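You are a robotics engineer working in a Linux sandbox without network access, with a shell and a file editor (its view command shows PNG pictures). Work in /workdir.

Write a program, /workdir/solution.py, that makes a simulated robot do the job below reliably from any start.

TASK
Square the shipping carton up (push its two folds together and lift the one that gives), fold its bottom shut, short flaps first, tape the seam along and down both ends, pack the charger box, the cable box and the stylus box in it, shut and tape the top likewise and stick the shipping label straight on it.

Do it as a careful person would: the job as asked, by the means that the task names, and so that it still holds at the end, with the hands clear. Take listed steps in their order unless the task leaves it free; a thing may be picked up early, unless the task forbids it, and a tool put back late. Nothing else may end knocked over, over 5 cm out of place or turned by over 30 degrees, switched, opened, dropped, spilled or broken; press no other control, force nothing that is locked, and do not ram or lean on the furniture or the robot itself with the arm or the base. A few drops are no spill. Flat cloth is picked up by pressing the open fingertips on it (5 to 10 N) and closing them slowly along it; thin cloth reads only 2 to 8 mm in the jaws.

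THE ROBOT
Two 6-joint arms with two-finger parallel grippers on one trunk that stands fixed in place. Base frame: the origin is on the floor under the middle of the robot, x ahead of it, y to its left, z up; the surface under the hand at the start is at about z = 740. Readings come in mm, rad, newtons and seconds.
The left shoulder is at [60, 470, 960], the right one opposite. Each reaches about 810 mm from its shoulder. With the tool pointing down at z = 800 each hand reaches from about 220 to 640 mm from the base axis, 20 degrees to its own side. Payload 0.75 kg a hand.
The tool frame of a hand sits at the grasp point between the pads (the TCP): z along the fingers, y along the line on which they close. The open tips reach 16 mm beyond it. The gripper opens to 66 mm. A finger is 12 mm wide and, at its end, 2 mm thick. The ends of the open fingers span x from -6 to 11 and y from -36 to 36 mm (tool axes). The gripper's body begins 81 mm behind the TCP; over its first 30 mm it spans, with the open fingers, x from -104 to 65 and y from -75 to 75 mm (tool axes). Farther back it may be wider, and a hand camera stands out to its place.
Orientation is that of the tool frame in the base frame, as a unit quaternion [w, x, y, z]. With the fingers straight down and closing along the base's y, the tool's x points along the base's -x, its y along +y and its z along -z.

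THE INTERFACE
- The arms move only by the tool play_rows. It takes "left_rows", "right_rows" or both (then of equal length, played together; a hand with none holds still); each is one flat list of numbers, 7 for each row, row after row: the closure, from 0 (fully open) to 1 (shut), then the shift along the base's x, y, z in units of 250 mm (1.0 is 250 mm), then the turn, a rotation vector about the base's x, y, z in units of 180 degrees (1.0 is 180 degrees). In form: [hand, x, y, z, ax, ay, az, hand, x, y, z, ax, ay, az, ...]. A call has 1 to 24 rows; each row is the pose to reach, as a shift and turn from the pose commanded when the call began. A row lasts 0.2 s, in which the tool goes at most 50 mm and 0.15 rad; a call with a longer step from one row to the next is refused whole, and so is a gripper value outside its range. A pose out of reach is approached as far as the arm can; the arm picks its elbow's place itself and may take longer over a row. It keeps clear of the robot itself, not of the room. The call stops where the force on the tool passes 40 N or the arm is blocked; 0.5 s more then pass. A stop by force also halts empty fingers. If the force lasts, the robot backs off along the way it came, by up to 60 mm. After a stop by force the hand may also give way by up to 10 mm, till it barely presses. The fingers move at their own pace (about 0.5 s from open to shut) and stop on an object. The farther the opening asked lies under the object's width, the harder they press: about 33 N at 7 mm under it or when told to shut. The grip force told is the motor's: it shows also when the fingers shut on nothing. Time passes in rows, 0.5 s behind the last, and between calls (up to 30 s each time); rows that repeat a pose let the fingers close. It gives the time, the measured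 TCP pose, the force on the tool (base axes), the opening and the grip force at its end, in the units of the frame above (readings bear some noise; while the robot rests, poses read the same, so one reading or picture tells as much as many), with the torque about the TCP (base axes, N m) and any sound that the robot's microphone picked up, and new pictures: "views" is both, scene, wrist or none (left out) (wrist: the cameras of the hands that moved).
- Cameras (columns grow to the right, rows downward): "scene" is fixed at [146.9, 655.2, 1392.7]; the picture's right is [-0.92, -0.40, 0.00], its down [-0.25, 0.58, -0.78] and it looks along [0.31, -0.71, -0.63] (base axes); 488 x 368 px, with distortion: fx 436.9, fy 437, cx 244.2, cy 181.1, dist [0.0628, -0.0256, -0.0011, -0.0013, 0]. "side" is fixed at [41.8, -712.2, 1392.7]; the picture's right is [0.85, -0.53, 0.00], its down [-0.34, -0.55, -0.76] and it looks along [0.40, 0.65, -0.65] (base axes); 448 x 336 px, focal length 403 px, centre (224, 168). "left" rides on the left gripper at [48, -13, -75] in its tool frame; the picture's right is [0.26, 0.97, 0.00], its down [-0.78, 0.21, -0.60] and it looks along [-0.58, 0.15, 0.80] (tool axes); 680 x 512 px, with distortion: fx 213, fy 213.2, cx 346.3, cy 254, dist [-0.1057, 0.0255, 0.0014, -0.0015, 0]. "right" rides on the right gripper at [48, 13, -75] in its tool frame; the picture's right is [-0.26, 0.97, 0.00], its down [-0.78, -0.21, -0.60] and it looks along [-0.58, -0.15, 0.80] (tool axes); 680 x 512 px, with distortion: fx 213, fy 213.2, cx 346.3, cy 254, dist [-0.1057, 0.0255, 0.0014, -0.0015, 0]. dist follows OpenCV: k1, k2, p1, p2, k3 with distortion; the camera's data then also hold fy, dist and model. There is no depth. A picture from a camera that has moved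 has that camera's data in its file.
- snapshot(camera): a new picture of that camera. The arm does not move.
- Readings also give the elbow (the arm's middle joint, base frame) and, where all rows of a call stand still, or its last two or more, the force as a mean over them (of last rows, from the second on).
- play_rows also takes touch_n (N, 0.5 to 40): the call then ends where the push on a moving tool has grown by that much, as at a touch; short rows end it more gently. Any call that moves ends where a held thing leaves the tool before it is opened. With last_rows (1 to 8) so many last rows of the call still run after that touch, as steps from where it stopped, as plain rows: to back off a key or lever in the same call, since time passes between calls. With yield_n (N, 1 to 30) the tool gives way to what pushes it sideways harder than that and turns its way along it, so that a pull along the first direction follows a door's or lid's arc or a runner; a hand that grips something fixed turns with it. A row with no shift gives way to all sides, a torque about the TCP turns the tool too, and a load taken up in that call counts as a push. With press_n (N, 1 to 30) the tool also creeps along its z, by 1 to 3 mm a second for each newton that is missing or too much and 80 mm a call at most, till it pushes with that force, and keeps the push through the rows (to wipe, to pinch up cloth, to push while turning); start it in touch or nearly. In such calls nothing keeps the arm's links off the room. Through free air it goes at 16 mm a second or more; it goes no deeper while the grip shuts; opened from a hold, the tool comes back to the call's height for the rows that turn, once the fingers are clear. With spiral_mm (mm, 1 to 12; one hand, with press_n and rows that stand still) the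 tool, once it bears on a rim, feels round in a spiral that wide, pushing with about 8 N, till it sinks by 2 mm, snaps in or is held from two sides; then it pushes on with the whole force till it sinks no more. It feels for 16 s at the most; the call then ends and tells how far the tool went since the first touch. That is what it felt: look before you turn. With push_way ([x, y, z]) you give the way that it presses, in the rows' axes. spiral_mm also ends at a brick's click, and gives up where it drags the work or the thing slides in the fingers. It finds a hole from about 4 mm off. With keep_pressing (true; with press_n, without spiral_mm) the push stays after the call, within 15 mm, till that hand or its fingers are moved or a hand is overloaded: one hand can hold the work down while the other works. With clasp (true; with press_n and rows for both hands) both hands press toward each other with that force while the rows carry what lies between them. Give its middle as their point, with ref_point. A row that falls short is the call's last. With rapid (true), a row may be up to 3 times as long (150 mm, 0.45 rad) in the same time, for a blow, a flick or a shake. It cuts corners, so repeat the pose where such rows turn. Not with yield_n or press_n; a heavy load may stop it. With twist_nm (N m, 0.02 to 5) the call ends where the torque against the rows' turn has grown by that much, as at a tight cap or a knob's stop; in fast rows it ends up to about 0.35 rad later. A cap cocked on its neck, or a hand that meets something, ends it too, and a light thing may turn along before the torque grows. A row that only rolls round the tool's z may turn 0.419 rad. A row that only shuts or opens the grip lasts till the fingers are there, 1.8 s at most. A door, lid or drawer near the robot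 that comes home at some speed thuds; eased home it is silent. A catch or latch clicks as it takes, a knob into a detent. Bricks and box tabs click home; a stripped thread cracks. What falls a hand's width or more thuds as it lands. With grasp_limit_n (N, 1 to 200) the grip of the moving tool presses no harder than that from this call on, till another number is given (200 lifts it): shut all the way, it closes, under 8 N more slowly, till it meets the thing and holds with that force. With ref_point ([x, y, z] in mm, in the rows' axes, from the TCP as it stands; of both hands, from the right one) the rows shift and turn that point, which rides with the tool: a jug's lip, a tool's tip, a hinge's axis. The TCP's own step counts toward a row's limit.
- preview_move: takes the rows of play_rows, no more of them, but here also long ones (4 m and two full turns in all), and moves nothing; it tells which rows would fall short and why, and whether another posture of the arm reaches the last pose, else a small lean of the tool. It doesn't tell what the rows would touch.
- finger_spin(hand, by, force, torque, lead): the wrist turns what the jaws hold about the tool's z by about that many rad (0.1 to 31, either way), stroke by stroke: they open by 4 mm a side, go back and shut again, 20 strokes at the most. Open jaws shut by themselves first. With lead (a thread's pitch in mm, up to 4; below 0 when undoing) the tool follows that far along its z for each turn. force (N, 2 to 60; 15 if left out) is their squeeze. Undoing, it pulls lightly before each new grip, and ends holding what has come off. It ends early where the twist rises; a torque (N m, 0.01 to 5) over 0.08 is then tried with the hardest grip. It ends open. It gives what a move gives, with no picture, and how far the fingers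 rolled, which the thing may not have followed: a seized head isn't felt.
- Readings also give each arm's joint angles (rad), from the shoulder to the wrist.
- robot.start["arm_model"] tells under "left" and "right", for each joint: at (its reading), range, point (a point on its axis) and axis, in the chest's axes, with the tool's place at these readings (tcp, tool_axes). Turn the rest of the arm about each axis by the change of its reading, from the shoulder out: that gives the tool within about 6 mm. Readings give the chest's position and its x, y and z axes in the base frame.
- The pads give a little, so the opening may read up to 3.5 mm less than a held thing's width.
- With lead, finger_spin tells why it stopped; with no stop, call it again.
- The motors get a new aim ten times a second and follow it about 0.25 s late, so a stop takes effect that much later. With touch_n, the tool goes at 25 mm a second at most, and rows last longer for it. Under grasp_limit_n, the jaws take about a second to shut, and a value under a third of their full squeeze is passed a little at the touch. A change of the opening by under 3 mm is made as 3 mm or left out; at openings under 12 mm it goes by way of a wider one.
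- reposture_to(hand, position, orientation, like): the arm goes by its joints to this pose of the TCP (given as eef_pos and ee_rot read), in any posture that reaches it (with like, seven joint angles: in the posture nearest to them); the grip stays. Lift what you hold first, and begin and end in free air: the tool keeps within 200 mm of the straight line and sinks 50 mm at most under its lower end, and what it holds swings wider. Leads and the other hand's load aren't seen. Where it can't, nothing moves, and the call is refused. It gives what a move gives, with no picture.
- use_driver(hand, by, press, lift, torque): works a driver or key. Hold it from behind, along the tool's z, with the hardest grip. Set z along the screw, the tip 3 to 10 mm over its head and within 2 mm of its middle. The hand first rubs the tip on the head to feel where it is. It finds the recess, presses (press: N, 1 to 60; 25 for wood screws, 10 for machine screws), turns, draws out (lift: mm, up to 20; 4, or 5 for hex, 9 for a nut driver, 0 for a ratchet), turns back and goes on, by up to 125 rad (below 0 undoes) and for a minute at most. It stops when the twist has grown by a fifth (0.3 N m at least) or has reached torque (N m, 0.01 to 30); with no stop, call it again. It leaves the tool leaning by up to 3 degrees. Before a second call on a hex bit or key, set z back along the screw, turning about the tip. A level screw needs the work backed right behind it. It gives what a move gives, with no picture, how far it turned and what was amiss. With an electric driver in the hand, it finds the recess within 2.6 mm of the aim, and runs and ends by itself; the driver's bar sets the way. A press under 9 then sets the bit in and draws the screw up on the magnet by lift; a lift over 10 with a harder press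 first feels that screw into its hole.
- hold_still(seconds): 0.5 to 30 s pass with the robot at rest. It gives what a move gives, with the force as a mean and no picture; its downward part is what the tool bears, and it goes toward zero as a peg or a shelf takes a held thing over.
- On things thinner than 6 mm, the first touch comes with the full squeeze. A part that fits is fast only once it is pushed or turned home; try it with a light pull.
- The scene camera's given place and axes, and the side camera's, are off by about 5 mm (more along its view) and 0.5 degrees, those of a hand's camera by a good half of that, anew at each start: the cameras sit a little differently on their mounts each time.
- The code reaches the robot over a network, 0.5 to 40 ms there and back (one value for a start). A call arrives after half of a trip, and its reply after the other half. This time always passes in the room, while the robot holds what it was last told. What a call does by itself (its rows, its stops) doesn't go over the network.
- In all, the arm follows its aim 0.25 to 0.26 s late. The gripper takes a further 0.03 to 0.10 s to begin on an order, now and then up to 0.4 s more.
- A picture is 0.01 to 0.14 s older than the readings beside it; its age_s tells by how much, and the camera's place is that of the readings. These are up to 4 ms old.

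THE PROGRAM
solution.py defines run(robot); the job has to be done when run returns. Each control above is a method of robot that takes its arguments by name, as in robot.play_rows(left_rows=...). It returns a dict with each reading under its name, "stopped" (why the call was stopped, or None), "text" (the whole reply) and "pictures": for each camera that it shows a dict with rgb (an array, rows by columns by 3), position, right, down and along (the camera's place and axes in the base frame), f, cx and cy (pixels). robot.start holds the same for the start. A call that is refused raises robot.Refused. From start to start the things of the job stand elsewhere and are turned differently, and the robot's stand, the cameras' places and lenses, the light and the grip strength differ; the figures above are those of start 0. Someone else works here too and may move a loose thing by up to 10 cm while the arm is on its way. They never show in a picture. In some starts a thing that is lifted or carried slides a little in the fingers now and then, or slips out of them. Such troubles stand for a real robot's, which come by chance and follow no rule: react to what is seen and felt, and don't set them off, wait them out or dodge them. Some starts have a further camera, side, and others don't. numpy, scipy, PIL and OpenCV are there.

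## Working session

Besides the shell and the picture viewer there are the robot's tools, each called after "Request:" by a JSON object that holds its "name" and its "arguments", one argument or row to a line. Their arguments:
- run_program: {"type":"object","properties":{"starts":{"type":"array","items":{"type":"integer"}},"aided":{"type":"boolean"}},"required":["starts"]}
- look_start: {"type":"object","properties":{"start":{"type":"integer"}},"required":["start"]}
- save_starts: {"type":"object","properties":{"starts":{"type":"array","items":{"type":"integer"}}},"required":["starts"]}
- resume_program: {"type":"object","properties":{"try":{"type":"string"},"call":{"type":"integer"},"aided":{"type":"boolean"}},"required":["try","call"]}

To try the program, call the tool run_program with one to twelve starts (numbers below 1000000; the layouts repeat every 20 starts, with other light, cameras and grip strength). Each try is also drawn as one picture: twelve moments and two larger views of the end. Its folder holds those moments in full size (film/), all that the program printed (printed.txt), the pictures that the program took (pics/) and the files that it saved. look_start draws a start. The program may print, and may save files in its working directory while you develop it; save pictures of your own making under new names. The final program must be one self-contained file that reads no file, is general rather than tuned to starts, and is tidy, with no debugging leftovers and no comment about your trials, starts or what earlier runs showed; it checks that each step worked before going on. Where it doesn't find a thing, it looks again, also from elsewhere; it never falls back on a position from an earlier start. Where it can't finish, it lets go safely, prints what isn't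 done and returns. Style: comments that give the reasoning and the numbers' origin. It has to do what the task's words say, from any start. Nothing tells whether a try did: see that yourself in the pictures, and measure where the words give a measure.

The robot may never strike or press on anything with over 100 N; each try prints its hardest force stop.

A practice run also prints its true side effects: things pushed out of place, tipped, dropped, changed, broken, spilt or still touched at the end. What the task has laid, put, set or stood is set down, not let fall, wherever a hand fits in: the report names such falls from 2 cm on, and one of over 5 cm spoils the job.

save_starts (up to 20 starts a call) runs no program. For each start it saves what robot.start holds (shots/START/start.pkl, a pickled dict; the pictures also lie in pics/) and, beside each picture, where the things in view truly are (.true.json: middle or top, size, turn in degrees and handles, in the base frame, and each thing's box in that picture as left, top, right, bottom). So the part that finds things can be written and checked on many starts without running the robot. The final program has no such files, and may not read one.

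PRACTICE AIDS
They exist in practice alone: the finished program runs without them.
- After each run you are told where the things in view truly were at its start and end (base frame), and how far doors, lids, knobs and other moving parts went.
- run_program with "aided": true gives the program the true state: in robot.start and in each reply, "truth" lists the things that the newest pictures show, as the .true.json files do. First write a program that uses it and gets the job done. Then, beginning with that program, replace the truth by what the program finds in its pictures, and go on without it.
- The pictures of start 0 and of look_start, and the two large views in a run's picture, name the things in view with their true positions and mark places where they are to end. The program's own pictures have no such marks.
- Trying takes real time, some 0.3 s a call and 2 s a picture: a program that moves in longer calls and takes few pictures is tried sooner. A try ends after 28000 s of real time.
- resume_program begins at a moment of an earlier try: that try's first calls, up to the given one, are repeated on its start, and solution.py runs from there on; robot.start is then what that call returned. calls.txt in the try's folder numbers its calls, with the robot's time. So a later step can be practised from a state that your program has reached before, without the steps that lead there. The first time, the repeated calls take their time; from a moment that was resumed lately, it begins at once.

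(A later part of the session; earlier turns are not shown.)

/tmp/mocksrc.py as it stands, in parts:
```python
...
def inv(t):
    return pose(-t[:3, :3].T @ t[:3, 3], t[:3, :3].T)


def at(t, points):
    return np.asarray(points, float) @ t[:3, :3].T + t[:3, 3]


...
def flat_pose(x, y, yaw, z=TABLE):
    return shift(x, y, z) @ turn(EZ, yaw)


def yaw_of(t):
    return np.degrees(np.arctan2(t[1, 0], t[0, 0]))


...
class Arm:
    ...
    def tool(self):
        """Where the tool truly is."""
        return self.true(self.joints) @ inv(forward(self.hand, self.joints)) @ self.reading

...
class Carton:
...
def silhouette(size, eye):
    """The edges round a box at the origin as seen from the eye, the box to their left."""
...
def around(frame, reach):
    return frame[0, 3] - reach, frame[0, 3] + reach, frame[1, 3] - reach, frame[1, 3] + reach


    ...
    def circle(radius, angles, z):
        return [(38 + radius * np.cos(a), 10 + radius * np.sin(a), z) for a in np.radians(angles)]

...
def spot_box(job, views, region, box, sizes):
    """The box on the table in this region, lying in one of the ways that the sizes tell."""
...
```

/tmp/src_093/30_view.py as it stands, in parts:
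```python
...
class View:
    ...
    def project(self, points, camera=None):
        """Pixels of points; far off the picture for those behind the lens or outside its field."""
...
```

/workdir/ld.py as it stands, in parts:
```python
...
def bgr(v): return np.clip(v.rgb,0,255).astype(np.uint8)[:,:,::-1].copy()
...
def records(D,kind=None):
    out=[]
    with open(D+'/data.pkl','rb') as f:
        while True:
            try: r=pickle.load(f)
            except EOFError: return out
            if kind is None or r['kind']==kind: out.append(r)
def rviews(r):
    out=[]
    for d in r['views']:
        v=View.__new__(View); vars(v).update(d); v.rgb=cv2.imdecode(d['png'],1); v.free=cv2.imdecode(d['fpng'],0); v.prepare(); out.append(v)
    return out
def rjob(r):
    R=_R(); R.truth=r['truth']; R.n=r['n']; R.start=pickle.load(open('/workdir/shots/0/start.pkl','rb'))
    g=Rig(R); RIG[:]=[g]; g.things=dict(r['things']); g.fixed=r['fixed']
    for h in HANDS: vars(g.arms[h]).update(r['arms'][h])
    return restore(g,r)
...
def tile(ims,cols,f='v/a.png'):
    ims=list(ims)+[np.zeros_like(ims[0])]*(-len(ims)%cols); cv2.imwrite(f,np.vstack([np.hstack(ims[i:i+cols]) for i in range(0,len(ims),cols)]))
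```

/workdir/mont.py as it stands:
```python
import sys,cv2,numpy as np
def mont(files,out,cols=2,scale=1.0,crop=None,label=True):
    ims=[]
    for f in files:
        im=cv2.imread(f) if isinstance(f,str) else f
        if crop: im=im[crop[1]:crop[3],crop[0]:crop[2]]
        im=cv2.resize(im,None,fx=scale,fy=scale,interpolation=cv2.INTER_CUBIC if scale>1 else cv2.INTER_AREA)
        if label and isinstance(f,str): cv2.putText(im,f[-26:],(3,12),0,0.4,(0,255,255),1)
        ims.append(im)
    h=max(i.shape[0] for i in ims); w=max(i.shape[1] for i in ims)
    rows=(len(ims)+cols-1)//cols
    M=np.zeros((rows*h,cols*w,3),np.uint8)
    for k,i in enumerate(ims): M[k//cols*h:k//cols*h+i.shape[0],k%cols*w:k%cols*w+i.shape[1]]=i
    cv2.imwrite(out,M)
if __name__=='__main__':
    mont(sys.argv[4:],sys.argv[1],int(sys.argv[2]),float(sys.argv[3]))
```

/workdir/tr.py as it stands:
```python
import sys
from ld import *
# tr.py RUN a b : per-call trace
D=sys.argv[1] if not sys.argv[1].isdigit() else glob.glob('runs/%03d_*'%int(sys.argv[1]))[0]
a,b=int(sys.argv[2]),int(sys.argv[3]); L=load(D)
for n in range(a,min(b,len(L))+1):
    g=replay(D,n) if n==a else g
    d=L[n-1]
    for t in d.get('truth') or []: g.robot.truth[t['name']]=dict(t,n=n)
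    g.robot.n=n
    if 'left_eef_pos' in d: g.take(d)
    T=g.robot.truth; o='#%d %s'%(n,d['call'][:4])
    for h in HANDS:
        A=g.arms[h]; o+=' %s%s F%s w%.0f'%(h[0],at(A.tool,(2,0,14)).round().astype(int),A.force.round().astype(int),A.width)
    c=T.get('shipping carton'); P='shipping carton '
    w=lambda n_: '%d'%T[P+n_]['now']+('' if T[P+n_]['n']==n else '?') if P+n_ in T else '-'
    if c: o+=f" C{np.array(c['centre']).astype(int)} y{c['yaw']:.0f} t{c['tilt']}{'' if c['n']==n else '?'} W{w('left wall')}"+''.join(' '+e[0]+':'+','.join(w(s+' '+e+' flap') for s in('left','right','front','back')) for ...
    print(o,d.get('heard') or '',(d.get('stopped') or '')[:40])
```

```bash
cd /workdir && cat exp/go.py exp/chk.py | head -150; grep -n "stylus" runs/094_start24/printed.txt | head -60
```

```text
def state_of(job):
    import copy; g=job.rig
    return copy.deepcopy(dict(job={a:b for a,b in vars(job).items() if a not in('rig','boxes','carton','doubts')},boxes={n:vars(b) for n,b in job.boxes.items()},carton=vars(job.carton) if job.carton else None,things=g.things,fixed=g.fixed,doubts=[vars(c) for c in job.doubts]))
def checkpoint(job,k): save(step=k,**state_of(job))
def restore(g,S):
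    job=Job(g)
    if S:
        vars(job).update(S['job'])
        for n,b in S['boxes'].items(): vars(job.boxes[n]).update(b)
        if S['carton']: job.carton=Carton(None); vars(job.carton).update(S['carton'])
    return job
_back_off=back_off
def back_off(job):
    import traceback; e=sys.exc_info(); print('#%d TROUBLE'%job.rig.robot.n,repr(e[1]),' '.join('%s:%d'%(f.name,f.lineno) for f in traceback.extract_tb(e[2]))); st(); snap(); _back_off(job)
def main(g,S):
    job=restore(g,S)
    if S: snap()
    for k in range(S.get('step',0),LAST):
        t=time.process_time(); print('==',k,STEPS[k][0]); ok=work_at(job,*STEPS[k]); print('   cpu %.0f t %.0f'%(time.process_time()-t,g.reply['t']),end=' ')
        if not ok: print('GAVE UP at',STEPS[k][0]); print('GAVE UP at',STEPS[k][0],file=sys.__stdout__); break
        checkpoint(job,k+1)
    snap()

# ---- harness: real perception, errors against the truth are logged only
SEEN=[]; _look=look
def look(rig,name):
    v=_look(rig,name); SEEN.append(v); return v
def record(job_,kind,views,**k):
    g=job_.rig; V=[]
    for v in views:
        d={a:b for a,b in vars(v).items() if a not in('rgb','log','free','tones','likeness','grain','coarse','depth')}; d['png']=cv2.imencode('.png',v.rgb.astype(np.uint8))[1]; d['fpng']=cv2.imencode('.png',v.free)[1]; V.append(d)
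    with open('data.pkl','ab') as f: pickle.dump(dict(k,kind=kind,n=g.robot.n,views=V,truth=g.robot.truth),f)
def _err(F,G,per=360): d=inv(G)@F; return 'err %.0f %.0f %.1f'%(d[0,3],d[1,3],wrap(yaw_of(d),per))
def _report(job,name,a):
    T=job.rig.robot.truth
    if not T: return ''
    if name=='survey': return 'front %.0f left %.0f '%(job.front,job.left_edge)+' | '.join([_err(job.flat,flat_now()),_err(job.gun,tpose('red tape gun')@shift(0,2,0)),_err(job.label,tpose('shipping label')@turn(EZ,90))]+[_err(b.frame,tpose(b.name),180) for b in job.boxes.values()])
    if name in('sight_box','find_box'): return _err(a[-1].frame,tpose(a[-1].name),180)+' '+str(a[-1].size)
    if name=='sight_flat': return _err(job.flat,flat_now())
    if name in('sight_gun','seek_gun'): return _err(job.gun,tpose('red tape gun')@shift(0,2,0))
    if name=='sight_label': return _err(job.label,tpose('shipping label')@turn(EZ,90))
    if name=='sight_hold':
        G=true_gun(); F=job.rig.arms['right'].tool@job.hold; return 'lean %.1f (%.1f) handle %s roller err %s'%(lean_of(job.hold),lean_of(inv(job.rig.arms['right'].tool)@G),at(job.hold,HANDLE).round(),(at(inv(G)@F,ROLLER)-ROLLER).round())
    if name=='sight_carton':
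        c=job.carton; t=true_carton(c,job.carton.turned,4); return '%s y%.0f err %s skew %.0f (%.0f) %s (%s)'%(c.frame[:3,3].round(),yaw_of(c.frame),(offset(t.frame,c.frame)*(1,1,1,57,57,57)).round().astype(int),c.skew,t.skew,c.flaps[0].round().astype(int),t.flaps[0].round().astype(int))
    return ''
DEPTH=[0]
def _wrap(name):
    f=globals()[name]
    def g(job,*a):
        if not DEPTH[0]: SEEN.clear()
        S=state_of(job); DEPTH[0]+=1
        try: r=f(job,*a)
        finally:
            DEPTH[0]-=1
            if not DEPTH[0] and (RECORD or sys.exc_info()[0]): record(job,name,SEEN,args=[getattr(x,'name',x) for x in a if not isinstance(x,list)],arms={h:dict(vars(job.rig.arms[h])) for h in HANDS},**S)
        try: print('#%d'%job.rig.robot.n,name,_report(job,name,a))
        except Exception as e: print('#%d'%job.rig.robot.n,name,'no report',repr(e))
        return r
    globals()[name]=g
RECORD=True
for _n in('survey','sight_box','find_box','sight_flat','sight_gun','sight_label','sight_hold','sight_carton','sight_held_label','seek_gun'): _wrap(_n)
STEPS[0]=(STEPS[0][0],survey)
def watch_gun(job,tag):
    if job.rig.robot.truth: ts(job.carton,str(tuple(x if isinstance(x,str) else int(x) for x in tag)),job.carton.turned)
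def watch_label(job,tag):
    g=job.rig
    if not g.robot.truth: return
    t=g.robot.truth['shipping label']; a=g.arms['left']; c=true_carton(job.carton,True)
    print('#%d'%g.robot.n,tag,'e',offset(a.goal,a.tool)[:3].round(),'label',(at(inv(c.frame),t['centre'])-(0,0,TOP)).round(),'yaw',t['yaw']-round(yaw_of(c.frame)),'tilt',t['tilt'],np.array(t['foot_top_z'])-845,c.frame[:2,3].round())
```

```bash
cd /workdir && ls runs/094_start24; cat ot; f=$(ls runs/094_start24/*.txt | grep -v -e calls -e printed); echo $f; awk '/== 7/,/== 8/' $f | grep -v "share" | cut -c1-170 | head -90
```

```text
calls.txt
data.pkl
film
film.png
log.pkl
out.txt
pics
printed.txt
solution.py
state_1479.pkl
state_157.pkl
state_1571.pkl
state_175.pkl
state_1752.pkl
state_1814.pkl
state_1817.pkl
state_273.pkl
state_448.pkl
state_496.pkl
state_509.pkl
state_68.pkl
#!/bin/bash
# ot RUN... : troubles only
cd /workdir; for D in "$@"; do echo "#### $D"; grep -h "^==\|TROUBLE\|STOP\|gaps\|EXC\|Error" $D/out.txt | grep -v "held thing left the tool; \?$" | sed 's/work_at:[0-9]* //; s/ g:[0-9]*//g; s/  */ /g' | awk '/^==/{s=$2; next} /gaps/{n=NF-1; if($0~/\[\]/)n=0; printf "[%s gaps %s..%s n%d] ",s,$2 ($2=="["?$3:""),$NF,n; next} {print s": "substr($0,1,170)}'; echo; done
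runs/094_start24/out.txt
== 7 packing
#514 sight_carton [ 396. -203.  792.] y14 err [   1    4    0    0    0 -179] skew 2 (2) [-20   1 -21  10] ([-23   8 -22   0])
   carry left stylus box (-10, -1) 0 merits 15 15 [280.   0.]
#518 sight_box err 2 5 0.6 (160, 32, 22)
#521 sight_box err 3 3 0.3 (160, 32, 22)
#537 sight_carton [ 397. -202.  792.] y14 err [   1    5    0    0    0 -179] skew 3 (2) [-20   1 -22   9] ([-23   8 -22   0])
   carry right stylus box (10, -1) 0 merits 14 5 [ 371. -208.]
#542 sight_box err -9 3 1.1 (160, 32, 22)
   inside stylus box 81.0
#565 find_box err 7 -1 0.2 (160, 32, 22)
#570 sight_carton [ 397. -201.  792.] y14 err [   2    5    0    0    0 -179] skew 3 (2) [-21   2 -22   9] ([-23   8 -22   0])
   carry right stylus box (10, -1) 0 merits 14 6 [ 372. -207.]
#574 sight_box err -10 3 1.1 (160, 32, 22)
   inside stylus box 189.0
#597 find_box err 6 -1 0.4 (160, 32, 22)
#602 sight_carton [ 397. -202.  792.] y14 err [   2    4    0    0    0 -179] skew 2 (2) [-20   1 -22   9] ([-23   8 -22   0])
   carry right stylus box (10, -1) 0 merits 14 5 [ 372. -208.]
#606 sight_box err -12 3 0.8 (160, 32, 22)
   inside stylus box 81.0
#629 find_box err 6 -2 -0.5 (160, 32, 22)
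#634 sight_carton [ 398. -201.  792.] y13 err [   2    5    0    0    0 -179] skew 3 (2) [-22   2 -22   8] ([-23   8 -22   0])
   carry right stylus box (10, -1) 0 merits 14 6 [ 372. -207.]
#638 sight_box err -10 3 0.8 (160, 32, 22)
   inside stylus box 180.0
#661 find_box err 6 -0 1.1 (160, 32, 22)
#666 sight_carton [ 398. -201.  792.] y13 err [   3    6    0    0    0 -179] skew 3 (2) [-21   2 -22   8] ([-23   8 -22   0])
   carry right stylus box (10, -1) 0 merits 14 6 [ 373. -207.]
#670 sight_box err -11 4 1.1 (160, 32, 22)
   inside stylus box 36.0
#693 find_box err 6 -1 0.6 (160, 32, 22)
#698 sight_carton [ 397. -202.  792.] y14 err [   2    5    0    0    0 -179] skew 3 (2) [-20   2 -22   9] ([-23   8 -22   0])
   carry right stylus box (10, -1) 0 merits 14 5 [ 372. -208.]
#702 sight_box err -13 2 1.1 (160, 32, 22)
   inside stylus box 81.0
#725 find_box err 4 -1 0.1 (160, 32, 22)
#730 sight_carton [ 397. -201.  792.] y14 err [   2    5    0    0    0 -179] skew 3 (2) [-22   2 -22   9] ([-23   8 -22   0])
   carry right stylus box (10, -1) 0 merits 14 6 [ 372. -207.]
#734 sight_box err -7 2 0.4 (160, 32, 22)
#739 sight_box err -7 2 0.9 (160, 32, 22)
  #742 STOP stopped in row 4 (right hand): the held thing left the tool; the commanded pose is now the measured one
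   inside stylus box 90.0
#766 find_box err 5 -0 0.9 (160, 32, 22)
Trouble with packing: the stylus box is not packed.
#766 TROUBLE Failed('the stylus box is not packed') work_at:2594 pack:1599
#766  l[ 312  385 1113] e[ 0 -1 -1] F[ 2 -1 -8] w39 r[ 309 -376 1112] e[-2 -2 -4] F[4 1 1] w66 C [ 321 -227  792] y103 t90 wall 87,87 b:90,91?,90,90? t:8,0,-23,-22
#775 sight_carton [ 397. -202.  792.] y14 err [   1    5    0    0    0 -179] skew 2 (2) [-20   1 -21   9] ([-23   8 -22   0])
#779 sight_carton [ 396. -203.  792.] y14 err [   1    4    0    0    0 -179] skew 3 (2) [-20   1 -22   9] ([-23   8 -22   0])
   carry right stylus box (10, -1) 0 merits 14 5 [ 371. -209.]
#784 sight_box err -11 3 0.4 (160, 32, 22)
   inside stylus box 81.0
#807 find_box err 5 -1 -0.1 (160, 32, 22)
#812 sight_carton [ 397. -202.  792.] y14 err [   2    5    0    0    0 -179] skew 3 (2) [-20   1 -22   9] ([-23   8 -22   0])
   carry right stylus box (10, -1) 0 merits 14 5 [ 372. -208.]
#816 sight_box err -12 3 0.4 (160, 32, 22)
   inside stylus box 90.0
#839 find_box err 6 -1 0.2 (160, 22, 32)
#844 sight_carton [ 397. -202.  792.] y14 err [   2    4    0    0    0 -179] skew 3 (2) [-20   1 -22   9] ([-23   8 -22   0])
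   carry right stylus box (10, -1) 0 merits 14 7 [ 372. -208.]
#848 sight_box err -19 3 3.7 (160, 22, 32)
   inside stylus box 108.0
#871 find_box err 5 1 0.8 (160, 32, 22)
#876 sight_carton [ 397. -202.  792.] y14 err [   2    5    0    0    0 -179] skew 3 (2) [-20   1 -22   9] ([-23   8 -22   0])
   carry right stylus box (10, -1) 0 merits 14 5 [ 371. -208.]
#880 sight_box err -11 4 -0.0 (160, 32, 22)
   inside stylus box 63.0
#903 find_box err 5 -1 0.1 (160, 22, 32)
#908 sight_carton [ 397. -202.  792.] y14 err [   2    5    0    0    0 -179] skew 3 (2) [-20   1 -22   9] ([-23   8 -22   0])
   carry right stylus box (10, -1) 0 merits 14 7 [ 372. -208.]
#912 sight_box err -20 3 3.9 (160, 22, 32)
   inside stylus box 99.0
#935 find_box err 4 -1 -0.0 (160, 32, 22)
#940 sight_carton [ 397. -202.  792.] y14 err [   2    5    0    0    0 -179] skew 2 (2) [-20   1 -22   9] ([-23   8 -22   0])
   carry right stylus box (10, -1) 0 merits 14 5 [ 372. -208.]
#944 sight_box err -12 3 0.5 (160, 32, 22)
   inside stylus box 63.0
#967 find_box err 6 -0 1.1 (160, 32, 22)
#972 sight_carton [ 397. -202.  792.] y14 err [   2    5    0    0    0 -179] skew 3 (2) [-20   1 -22   9] ([-23   8 -22   0])
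   carry right stylus box (10, -1) 0 merits 14 5 [ 372. -208.]
#976 sight_box err -12 4 0.4 (160, 32, 22)
   inside stylus box 81.0
#999 find_box err 6 0 0.7 (160, 32, 22)
#1004 sight_carton [ 398. -201.  792.] y13 err [   3    5    0    0    0 -179] skew 3 (2) [-19   1 -22   9] ([-23   8 -22   0])
   carry right stylus box (10, -1) 0 merits 14 5 [ 373. -207.]
#1008 sight_box err -11 3 0.2 (160, 32, 22)
   inside stylus box 99.0
#1031 find_box err 5 0 1.1 (160, 32, 22)
Trouble with packing: the stylus box is not packed.
#1031 TROUBLE Failed('the stylus box is not packed') work_at:2594 pack:1599
#1031  l[ 313  386 1112] e[ 1  0 -2] F[ 2 -2 -6] w53 r[ 307 -376 1115] e[-4 -2 -2] F[3 0 1] w66 C [ 321 -227  792] y103 t90 wall 87,87 b:90,91?,90,90? t:8,0,-23,-22
#1040 sight_carton [ 397. -202.  792.] y14 err [   1    4    0    0    0 -179] skew 2 (2) [-20   3 -21   9] ([-23   8 -22   0])
```

```bash
cd /workdir && cat > /tmp/sb.py <<'E'
import sys; sys.path.insert(0,'/workdir')
from ld import *
D='runs/094_start24'
R=[r for r in records(D,'sight_box') if r['n'] in (521,574,606,734,739)]
ims=[]
for r in R:
    job=rjob(r); v=rviews(r)[0]; box=job.boxes['stylus box']
    t=r['truth']['stylus box']; print(r['n'],t['centre'],t['yaw'],'before',box.frame[:3,3],yaw_of(box.frame),'cam',v.camera[:3,3], 'tool', job.rig.arms['right'].tool[:3,3])
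    spot_box(job,[v],around(box.frame,110),box,[box.size]); print('  after',box.frame[:3,3],yaw_of(box.frame))
    im=bgr(v)
    for F,c in ((box.frame,(0,255,0)),(flat_pose(*t['centre'][:2],t['yaw'],t['centre'][2]),(0,0,255))):
        for e in silhouette(box.size,at(inv(F),v.camera[:3,3])):
            P=at(F,np.linspace(e[0],e[1],20))
            for p in v.project(P): cv2.circle(im,(int(p[0]),int(p[1])),1,c,-1)
    ims.append(im)
tile(ims[:4],2,'/tmp/a.png')
E
python3 /tmp/sb.py; cat src/30_view.py | sed -n 1,215p
```

```text
521 [324.0, 336.0, 751.0] -1.0 before [326.3 340.9 751. ] 179.58044535462582 cam [296.  326.4 872.4] tool [ 309.6 -373.5 1118.6]
   stylus box share 0.62
  after [327.3 338.8 751. ] 179.34969115595703
574 [275.0, -6.0, 751.0] 44.0 before [280.5  -1.8 751. ] -135.7875057711473 cam [229.3 -34.2 897.8] tool [280.4  -1.6 834.5]
   stylus box share 0.78
  after [265.8 -11.  751. ] -134.8863201441233
606 [275.0, -6.0, 751.0] 44.0 before [280.1  -2.1 751. ] -135.61330493975993 cam [226.5 -36.4 899.5] tool [278.1  -3.4 836.1]
   stylus box share 0.81
  after [264.5 -11.9 751. ] -135.15615014440252
734 [275.0, -6.0, 751.0] 44.0 before [278.6  -3.8 751. ] -135.92828431392974 cam [224.6 -37.4 901. ] tool [276.3  -4.8 837.7]
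   stylus box share 0.82
  after [268.8  -8.9 751. ] -135.55461799108713
739 [275.0, -6.0, 751.0] 44.0 before [268.8  -8.9 751. ] -135.55461799108713 cam [217.2 -41.1 859.7] tool [268.8  -8.7 796.4]
   stylus box share 0.79
  after [269.   -9.2 751. ] -135.07980100176377


# ------------------------------------------------------------------- pictures

# Lightness, blueness and greenness, measured in the cameras' pictures: of the wood, and counted from that
# the middle and the spread of the other colours.
WOOD = vec(4.55, -0.53, 0)
COLOURS = {name: np.float32(numbers) for name, numbers in {
    "brown": ((0.05, 0, 0.02), (0.3, 0.13, 0.06)), "white": ((0.8, 0.48, 0), (0.22, 0.16, 0.07)),
    "black": ((-0.4, 0.52, 0), (0.35, 0.17, 0.07)), "blue": ((0.1, 1.3, 0), (0.4, 0.28, 0.12)),
    "red": ((-0.1, -0.45, -0.36), (0.35, 0.22, 0.12)), "orange": ((0, -0.5, 0.1), (0.35, 0.17, 0.09))}.items()}


class View:
    """A picture with its camera's lens and pose (x right, y down, z along)."""

    def __init__(self, picture):
        self.rgb = np.asarray(picture["rgb"], np.uint8)
        self.prepare()
        self.focal = vec(picture["f"], picture.get("fy", picture["f"]))
        self.centre = vec(picture["cx"], picture["cy"])
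        self.dist = np.asarray(picture.get("dist", np.zeros(5)), float)
        u, _, v = np.linalg.svd(np.column_stack([picture["right"], picture["down"], picture["along"]]))
        self.camera = pose(picture["position"], u @ v)
        self.free = np.ones(self.rgb.shape[:2], np.uint8)

    def prepare(self):
        height, width = self.rgb.shape[:2]
        self.coarse = np.dstack(np.meshgrid(np.arange(1.5, width, 4), np.arange(1.5, height, 4)))
        self.depth = np.full(self.coarse.shape[:2], 1e4, np.float32)

    @property
    def log(self):
        """Differences of logarithms depend neither on the brightness nor on the colour cast."""
        return np.log(cv2.GaussianBlur(np.float32(self.rgb), (0, 0), 0.8) + 6)

    def tones(self):
        """Lightness, blueness and greenness of each pixel, counted from those of the table's wood."""
        tones = self.log @ np.float32([[1 / 3, -1, -0.5], [1 / 3, 0, 1], [1 / 3, 1, -0.5]])
        x, y, _ = self.on_plane(self.coarse, TABLE).T
        some = self.sample(tones, self.coarse).reshape(-1, 3)
        wood = (np.abs(some[:, 1:] - WOOD[1:]) < (0.22, 0.1)).all(1) & (np.hypot(x - 450, y + 200) < 600)
        return tones - np.float32(np.median(some[wood], 0) if wood.sum() > 200 else WOOD)

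    def likeness(self):
        """For each colour how much each pixel looks like it, from 0 to 255."""
        odds = {name: np.exp(-0.5 * (((self.tones - middle) / spread) ** 2 @ np.ones(3, np.float32)).clip(0, 60))
                for name, (middle, spread) in COLOURS.items()}
        total = sum(odds.values()) + 1e-4
        return {name: np.uint8(255 * odds[name] / total) for name in odds}

    def grain(self):
        """How clearly an edge runs through each pixel, and which way: cosine and sine of twice its normal's angle."""
        gx, gy = (cv2.Sobel(self.tones[..., :2], cv2.CV_32F, *d) / 8 for d in ((1, 0), (0, 1)))
        strength = (gx * gx + gy * gy).sum(2) + 0.025 ** 2
        return cv2.GaussianBlur(np.dstack([(gx * gx - gy * gy).sum(2) / strength, 2 * (gx * gy).sum(2) / strength]), (0, 0), 1.5)

    def support(self, points, tangents):
        """How much the picture speaks for an edge at each point, or against it; 0 where it is not seen."""
        pixels, normals = self.across(points, tangents)
        (c, s), (x, y) = np.moveaxis(self.sample(self.grain, pixels), -1, 0), np.moveaxis(normals, -1, 0)
        return (c * (x * x - y * y) + s * 2 * x * y - 0.25) * self.sees(pixels, points)

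    def like(self, colour, pixels):
        return self.sample(self.likeness[colour], pixels) / 255

    def project(self, points, camera=None):
        """Pixels of points; far off the picture for those behind the lens or outside its field."""
        camera = self.camera if camera is None else camera
        c = (points - camera[:3, 3]) @ camera[:3, :3]
        depth = np.maximum(c[..., 2], 1.0)
        x, y = c[..., 0] / depth, c[..., 1] / depth
        r2 = x * x + y * y
        k1, k2, p1, p2 = self.dist[:4]
        scale = 1 + k1 * r2 + k2 * r2 * r2
        pixels = np.stack([x * scale + 2 * p1 * x * y + p2 * (r2 + 2 * x * x),
                           y * scale + p1 * (r2 + 2 * y * y) + 2 * p2 * x * y], -1) * self.focal + self.centre
        pixels[(c[..., 2] <= 1) | (r2 > (6 if k2 > 0 else 1))] = -1000
        return pixels

    def rays(self, pixels):
        """Directions in the base frame that the pixels look along."""
        lens = np.array([[self.focal[0], 0, self.centre[0]], [0, self.focal[1], self.centre[1]], [0, 0, 1]])
        plain = cv2.undistortPointsIter(np.asarray(pixels, float).reshape(-1, 1, 2), lens, self.dist, None, None,
                                        (cv2.TERM_CRITERIA_COUNT, 30, 0))[:, 0]
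        return np.c_[plain, np.ones(len(plain))] @ self.camera[:3, :3].T

    def on_plane(self, pixels, height):
        rays = self.rays(pixels)
        eye = self.camera[:3, 3]
        return eye + rays * ((height - eye[2]) / np.minimum(rays[:, 2], -1e-3))[:, None]

    def sample(self, image, pixels, border=0):
        flat = np.asarray(pixels, np.float32).reshape(-1, 2)
        padded = np.r_[flat, np.zeros((-len(flat) % 1024, 2), np.float32)].reshape(-1, 1024, 2)
        out = cv2.remap(image, padded, None, cv2.INTER_LINEAR, borderValue=border)
        return out.reshape((-1,) + image.shape[2:])[:len(flat)].reshape(pixels.shape[:-1] + image.shape[2:])

    def sees(self, pixels, points=None):
        """Which pixels show neither arm; and, given their points, nothing else in front of these."""
        free = self.sample(self.free * 255, pixels) == 255
        if points is None:
            return free
        return free & (self.sample(self.depth, (pixels - 1.5) / 4, 1e4) > np.linalg.norm(points - self.camera[:3, 3], axis=-1))

    def hide(self, balls):
        """Mark what lies behind these balls as not seen."""
        height, width = self.free.shape
        hidden = behind(self.camera[:3, 3], self.rays(self.coarse), balls).reshape(self.depth.shape)
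        self.free[np.kron(hidden, np.ones((4, 4)))[:height, :width] > 0] = 0

    def shade(self, blocks):
        """Note how far the sight goes before it meets one of these blocks."""
        depth = first_hit(self.camera[:3, 3], self.rays(self.coarse), blocks)
        self.depth = cv2.erode(depth.reshape(self.depth.shape).astype(np.float32), np.ones((3, 3)))

    def across(self, points, tangents, camera=None):
        """Pixels of points on edges, and the edges' normals there: outward where a face lies to the left."""
        pixels = self.project(points, camera)
        along = self.project(points + tangents, camera) - pixels
        along /= np.linalg.norm(along, axis=-1, keepdims=True) + 1e-9
        return pixels, np.stack([-along[..., 1], along[..., 0]], -1)

    def edges(self, image, points, tangents, reach, camera=None, signed=True, least=0.05):
        """The strongest step of the image within reach (pixels) across each edge point."""
        pixels, normals = self.across(points, tangents, camera)
        s = np.arange(-reach - 1.5, reach + 1.6, 0.5)
        grid = pixels[:, None] + normals[:, None] * s[:, None]
        sideways = normals[:, None, ::-1] * (1.5, -1.5)
        profile = sum(self.sample(image, grid + k * sideways) for k in (-1, 0, 1)) / 3
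        step, s = profile[:, :-4] - profile[:, 4:], s[2:-2]
        step = step if signed else np.linalg.norm(step.reshape(step.shape[:2] + (-1,)), axis=2)
        peaks = (step[:, 1:-1] >= step[:, :-2]) & (step[:, 1:-1] > step[:, 2:])
        # Very strong steps count little more than clear ones, so that the nearer of two wins.
        k = 1 + np.argmax((np.minimum(step, 0.3 + 0.2 * step) * np.exp(-0.5 * (s / reach) ** 2))[:, 1:-1] * peaks, 1)
        a, b, c = (step[np.arange(len(k)), k + d] for d in (-1, 0, 1))
        found = s[k] + 0.5 * np.clip((a - c) / (2 * (a - 2 * b + c) - 1e-9), -0.5, 0.5)
        seen = self.sees(grid, points[:, None]).all(1)
        return pixels + normals * found[:, None], normals, seen & (b > least) & (b >= np.maximum(a, c)), seen


def behind(eye, rays, balls):
    """Which rays from the eye meet one of the balls (those round the eye itself apart)."""
    centres = balls[:, :3] - eye
    distance = np.linalg.norm(centres, axis=1)
    cos = np.sqrt(1 - np.minimum(balls[:, 3] / distance, 1) ** 2)
    outside = distance > balls[:, 3] + 5
    rays = rays / np.linalg.norm(rays, axis=1, keepdims=True)
    return (rays @ (centres / distance[:, None]).T > cos)[:, outside].any(1)


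def first_hit(eye, rays, blocks):
    """How far each ray goes from the eye till it meets a block."""
    rays, depth = rays / np.linalg.norm(rays, axis=1, keepdims=True), np.full(len(rays), 1e4)
    for frame, half in blocks:
        faces = (np.array([-half, half]) - at(frame, eye))[:, None] / (rays @ frame[:3, :3].T + 1e-12)
        enter, leave = faces.min(0).max(1), faces.max(0).min(1)
        depth = np.where((0 < enter) & (enter < leave), np.minimum(depth, enter), depth)
    return depth


def edge_points(segments, count):
    """Points spread over the segments, and the segments' directions at them."""
    segments = np.asarray(segments, float)
    s = np.linspace(0.07, 0.93, count)[:, None]
    points = segments[:, None, 0] * (1 - s) + segments[:, None, 1] * s
    along = segments[:, 1] - segments[:, 0]
    return points.reshape(-1, 3), np.repeat(along / np.linalg.norm(along, axis=1, keepdims=True), count, 0)


def placed_camera(view, arm, error=None):
    """The true pose of a hand's camera when it took the view."""
    error = arm.error if error is None else error
    told = inv(forward(arm.hand, view.joints)) @ view.told
    return arm.true(view.joints, error) @ nudged(told, error[9:])


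def look(rig, name):
    view = View(rig.robot.snapshot(camera=name)["pictures"][name])
    view.name, view.told = name, view.camera
    if name in HANDS:
        view.joints = rig.arms[name].joints
        view.camera = placed_camera(view, rig.arms[name])
    else:
        view.camera = rig.fixed[name]
    view.hide(np.vstack([a.balls(a.joints, a.width) for a in rig.arms.values()]))
    return view


def look_round(rig):
    return [look(rig, name) for name in (*HANDS, *rig.fixed)]


def gaze(rig, hand, target, headings, dips, distance, rolls=(90, -90)):
    """Point the hand so that the target shows between its camera's edge and its fingers."""
    runs = [[tipped(target, *way, (40, 0, distance))] for way in itertools.product(headings, dips, rolls)]
    _, q, room = rig.best(hand, runs, enough=40)
    if room > 15:
        rig.travel(hand, q)


def viewpoints(rig, hand, target, distances, tilts, count=400):
    """Joint angles, found by chance, at which the hand points at the target from free air."""
    arm, random, found = rig.arms[hand], np.random.default_rng(1), []
    for _ in range(count):
        z = (turn(EZ, random.uniform(0, 360)) @ turn(EX, random.uniform(*tilts)))[:3, :3] @ -EZ
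        tool = aim(target - z * random.uniform(*distances), z, random.normal(size=3))
        for flip in (False, True):
            q = arm.solve(tool, flip)
            if slack(q) > 0.2 and abs(q[3]) < 1.5 and abs(q[5]) < 2.2 and abs(q[4]) > 0.25 and rig.room(hand, q) > 30:
                found.append(q)
    return found
```

View /tmp/a.png

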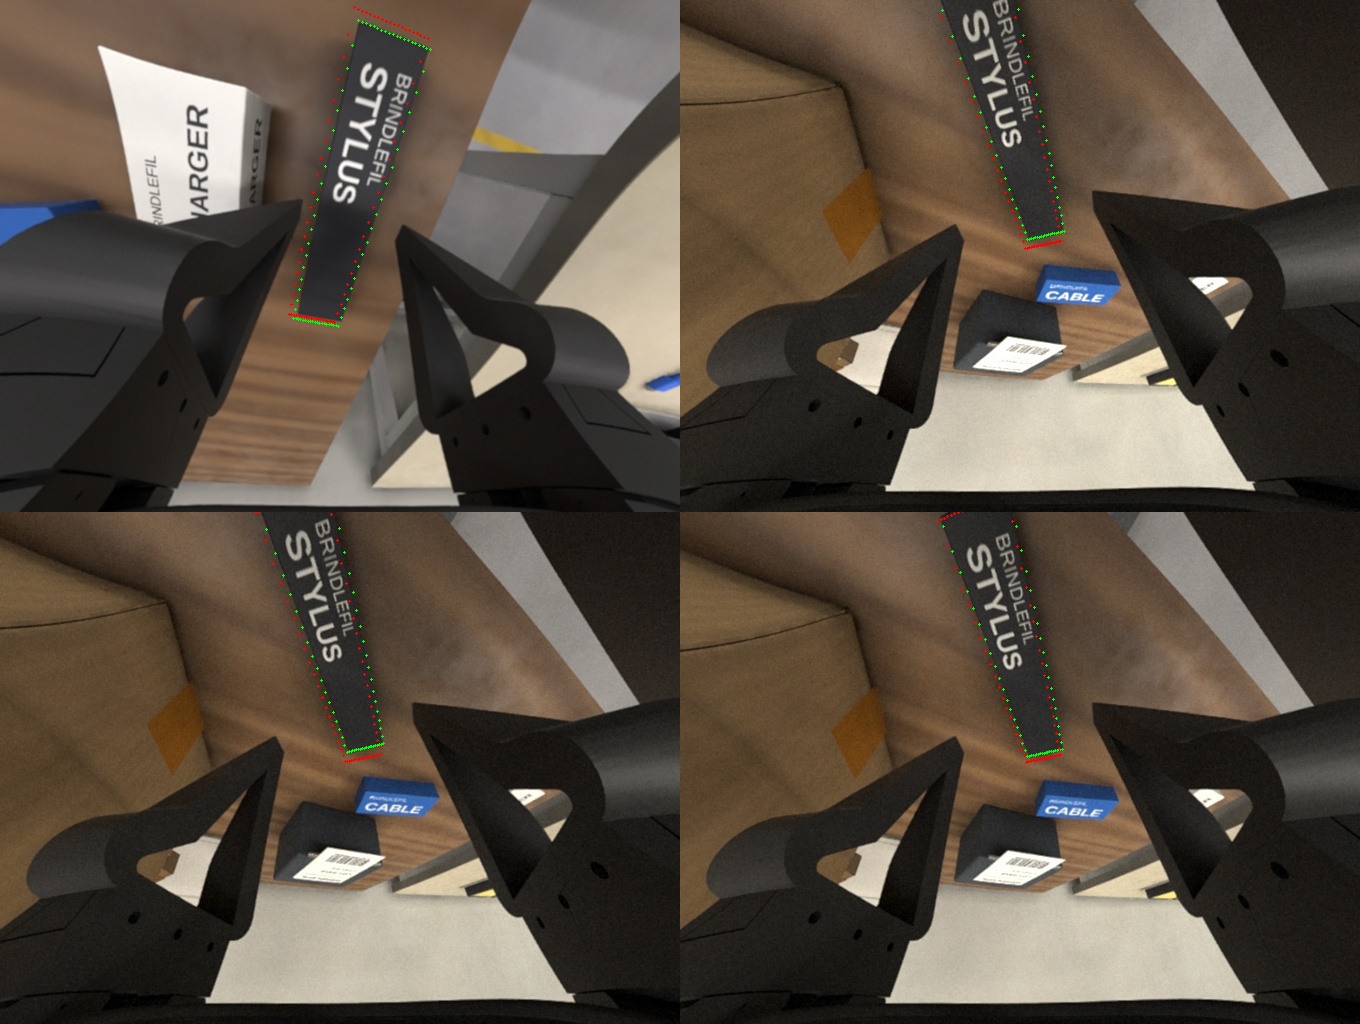

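```bash
cd /workdir && awk '/== 7/,/== 8/' runs/094_start24/out.txt | grep -v "carton share\|sight_carton\|inside" | cut -c1-190 | tail -62; python3 tr.py runs/094_start24 1412 1426 | cut -c1-220
```

```text
   stylus box share 0.46
#1200 find_box err 5 -1 0.1 (160, 22, 32)
   carry right stylus box (10, -1) 0 merits 14 7 [ 372. -208.]
   stylus box share 0.51
#1209 sight_box err -22 3 4.0 (160, 22, 32)
   stylus box share 0.43
#1232 find_box err 6 -1 -0.5 (160, 32, 22)
   carry right stylus box (10, -1) 0 merits 14 5 [ 372. -208.]
   stylus box share 0.81
#1241 sight_box err -13 3 0.4 (160, 32, 22)
   stylus box share 0.49
#1264 find_box err 5 1 0.3 (160, 32, 22)
   carry right stylus box (10, -1) 0 merits 14 5 [ 371. -208.]
   stylus box share 0.78
#1273 sight_box err -12 4 0.7 (160, 32, 22)
   stylus box share 0.48
#1296 find_box err 5 -1 0.3 (160, 22, 32)
Trouble with packing: the stylus box is not packed.
#1296 TROUBLE Failed('the stylus box is not packed') work_at:2594 pack:1599
#1296  l[ 312  386 1112] e[ 0  1 -2] F[ 4 -2 -3] w66 r[ 306 -377 1114] e[-5 -4 -3] F[3 1 0] w66 C [ 321 -227  792] y103 t90 wall 87,87 b:90,91?,90,90? t:8,0,-23,-22
   carry right stylus box (10, -1) 0 merits 14 7 [ 371. -209.]
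   stylus box share 0.51
#1314 sight_box err -20 3 3.9 (160, 22, 32)
   stylus box share 0.48
#1337 find_box err 3 0 0.2 (160, 32, 22)
   carry right stylus box (10, -1) 0 merits 14 5 [ 371. -208.]
   stylus box share 0.79
#1346 sight_box err -10 3 -0.0 (160, 32, 22)
   stylus box share 0.77
#1350 sight_box err -7 2 0.4 (160, 32, 22)
#1361 find_box err -3 -2 0.6 (160, 32, 22)
   carry left cable box (10, -1) 0 merits 4 14 [280.   0.]
   cable box share 0.74
#1370 sight_box err 1 -2 -0.6 (96, 45, 24)
   cable box share 0.74
#1374 sight_box err 3 -3 -0.0 (96, 45, 24)
   carry right cable box (-10, 1) 0 merits 13 7 [ 422. -195.]
   cable box share 0.75
#1395 sight_box err 5 -1 1.6 (96, 45, 24)
   cable box share 0.70
#1397 sight_box err 5 -2 0.5 (96, 45, 24)
#1407 find_box err 8 -0 -0.2 (96, 45, 24)
   carry left charger box (0, 1) 0 merits 15 15 [280.   0.]
   charger box share 0.91
#1416 sight_box err 0 -3 0.4 (80, 52, 36)
   charger box share 0.91
#1419 sight_box err -1 -3 0.4 (80, 52, 36)
  #1422 STOP stopped in row 4 (left hand): the held thing left the tool; the commanded pose is now the measured one
  #1423 STOP stopped in row 8 (left hand): the force on the tool passed its limit at 52 N (the readings are from after the stop); the commanded pose is now the measured one
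   carry left charger box (0, 1) 0 merits 16 15 [280.   0.]
   charger box share 0.91
#1433 sight_box err -2 -3 0.5 (80, 52, 36)
   charger box share 0.89
#1436 sight_box err -2 -2 0.8 (80, 52, 36)
   carry right charger box (-10, 1) 0 merits 13 12 [ 398. -202.]
   charger box share 0.70
#1457 sight_box err 4 0 -0.2 (80, 52, 36)
   charger box share 0.70
#1462 sight_box err 2 -1 0.4 (80, 52, 36)
#1473 find_box err -2 -3 -0.2 (80, 52, 36)
   cpu 109 t 2507 saved at 1479
== 8 folding the top shut
#1412 snap l[ 308  387 1097] F[ 2 -2  0] w52 r[ 393 -441 1054] F[12 -4  3] w52 C[ 321 -227  792] y103 t90 W87 b:90,90?,90,90 t:8,0,-23,-22  
#1413 play l[ 308  387 1098] F[ 1 -1  1] w52 r[ 312 -373 1101] F[ 1 -1 -8] w52 C[ 321 -227  792] y103 t90 W87 b:90,90?,90,90 t:8,0,-23,-22  
#1414 play l[ 308  387 1098] F[ 1  0 -2] w66 r[ 312 -373 1103] F[ 0 -1 -7] w52 C[ 321 -227  792] y103 t90 W87 b:90,90?,90,90 t:8,0,-23,-22  
#1415 play l[319 261 836] F[ 2 -1  5] w66 r[ 312 -372 1104] F[ 2 -1 -6] w52 C[ 321 -227  792] y103 t90 W87 b:90,90,90,90? t:8,0,-23,-22  
#1416 snap l[319 261 836] F[ 2 -1  5] w66 r[ 312 -372 1104] F[ 2 -1 -6] w52 C[ 321 -227  792] y103 t90 W87 b:90,90,90,90? t:8,0,-23,-22  
#1417 play l[319 260 791] F[ 2 -1  6] w66 r[ 312 -372 1104] F[ 3  1 -5] w52 C[ 321 -227  792] y103 t90 W87 b:90,90,90,90? t:8,0,-23,-22  
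#1418 play l[321 260 792] F[1 0 5] w66 r[ 312 -372 1104] F[ 3  0 -3] w52 C[ 321 -227  792] y103 t90 W87 b:90,90,90,90? t:8,0,-23,-22  
#1419 snap l[321 260 792] F[1 0 5] w66 r[ 312 -372 1104] F[ 3  0 -3] w52 C[ 321 -227  792] y103 t90 W87 b:90,90,90,90? t:8,0,-23,-22  
#1420 play l[322 262 765] F[ 1 -2  5] w66 r[ 312 -372 1105] F[ 3  0 -3] w52 C[ 321 -227  792] y103 t90 W87 b:90,90,90,90? t:8,0,-23,-22  
#1421 play l[322 262 763] F[ 3 -2  9] w51 r[ 312 -372 1105] F[ 4  0 -2] w52 C[ 321 -227  792] y103 t90 W87 b:90,90,90,90? t:8,0,-23,-22  
#1422 play l[323 261 835] F[ 1 -1  0] w26 r[ 312 -372 1105] F[ 0  0 -1] w52 C[ 321 -227  792] y103 t90 W87 b:90,90,90,90? t:8,0,-23,-22  stopped in row 4 (left hand): the held t
#1423 play l[322 262 776] F[0 0 1] w0 r[ 312 -372 1106] F[ 0 -1  0] w52 C[ 321 -227  792] y103 t90 W87 b:90,90,90,90? t:8,0,-23,-22  stopped in row 8 (left hand): the force 
#1424 play l[322 262 776] F[0 0 2] w59 r[ 312 -372 1106] F[-1 -1 -1] w52 C[ 321 -227  792] y103 t90 W87 b:90,90,90,90? t:8,0,-23,-22  
#1425 play l[318 261 832] F[ 0  1 -9] w59 r[ 312 -372 1106] F[ 0 -1 -1] w52 C[ 321 -227  792] y103 t90 W87 b:90,90,90,90? t:8,0,-23,-22  
#1426 play l[319 260 833] F[ 0  0 -7] w59 r[ 392 -442 1055] F[ 2 -1  5] w52 C[ 321 -227  792] y103 t90 W87 b:90,90?,90,90? t:8,0,-23,-22  
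```

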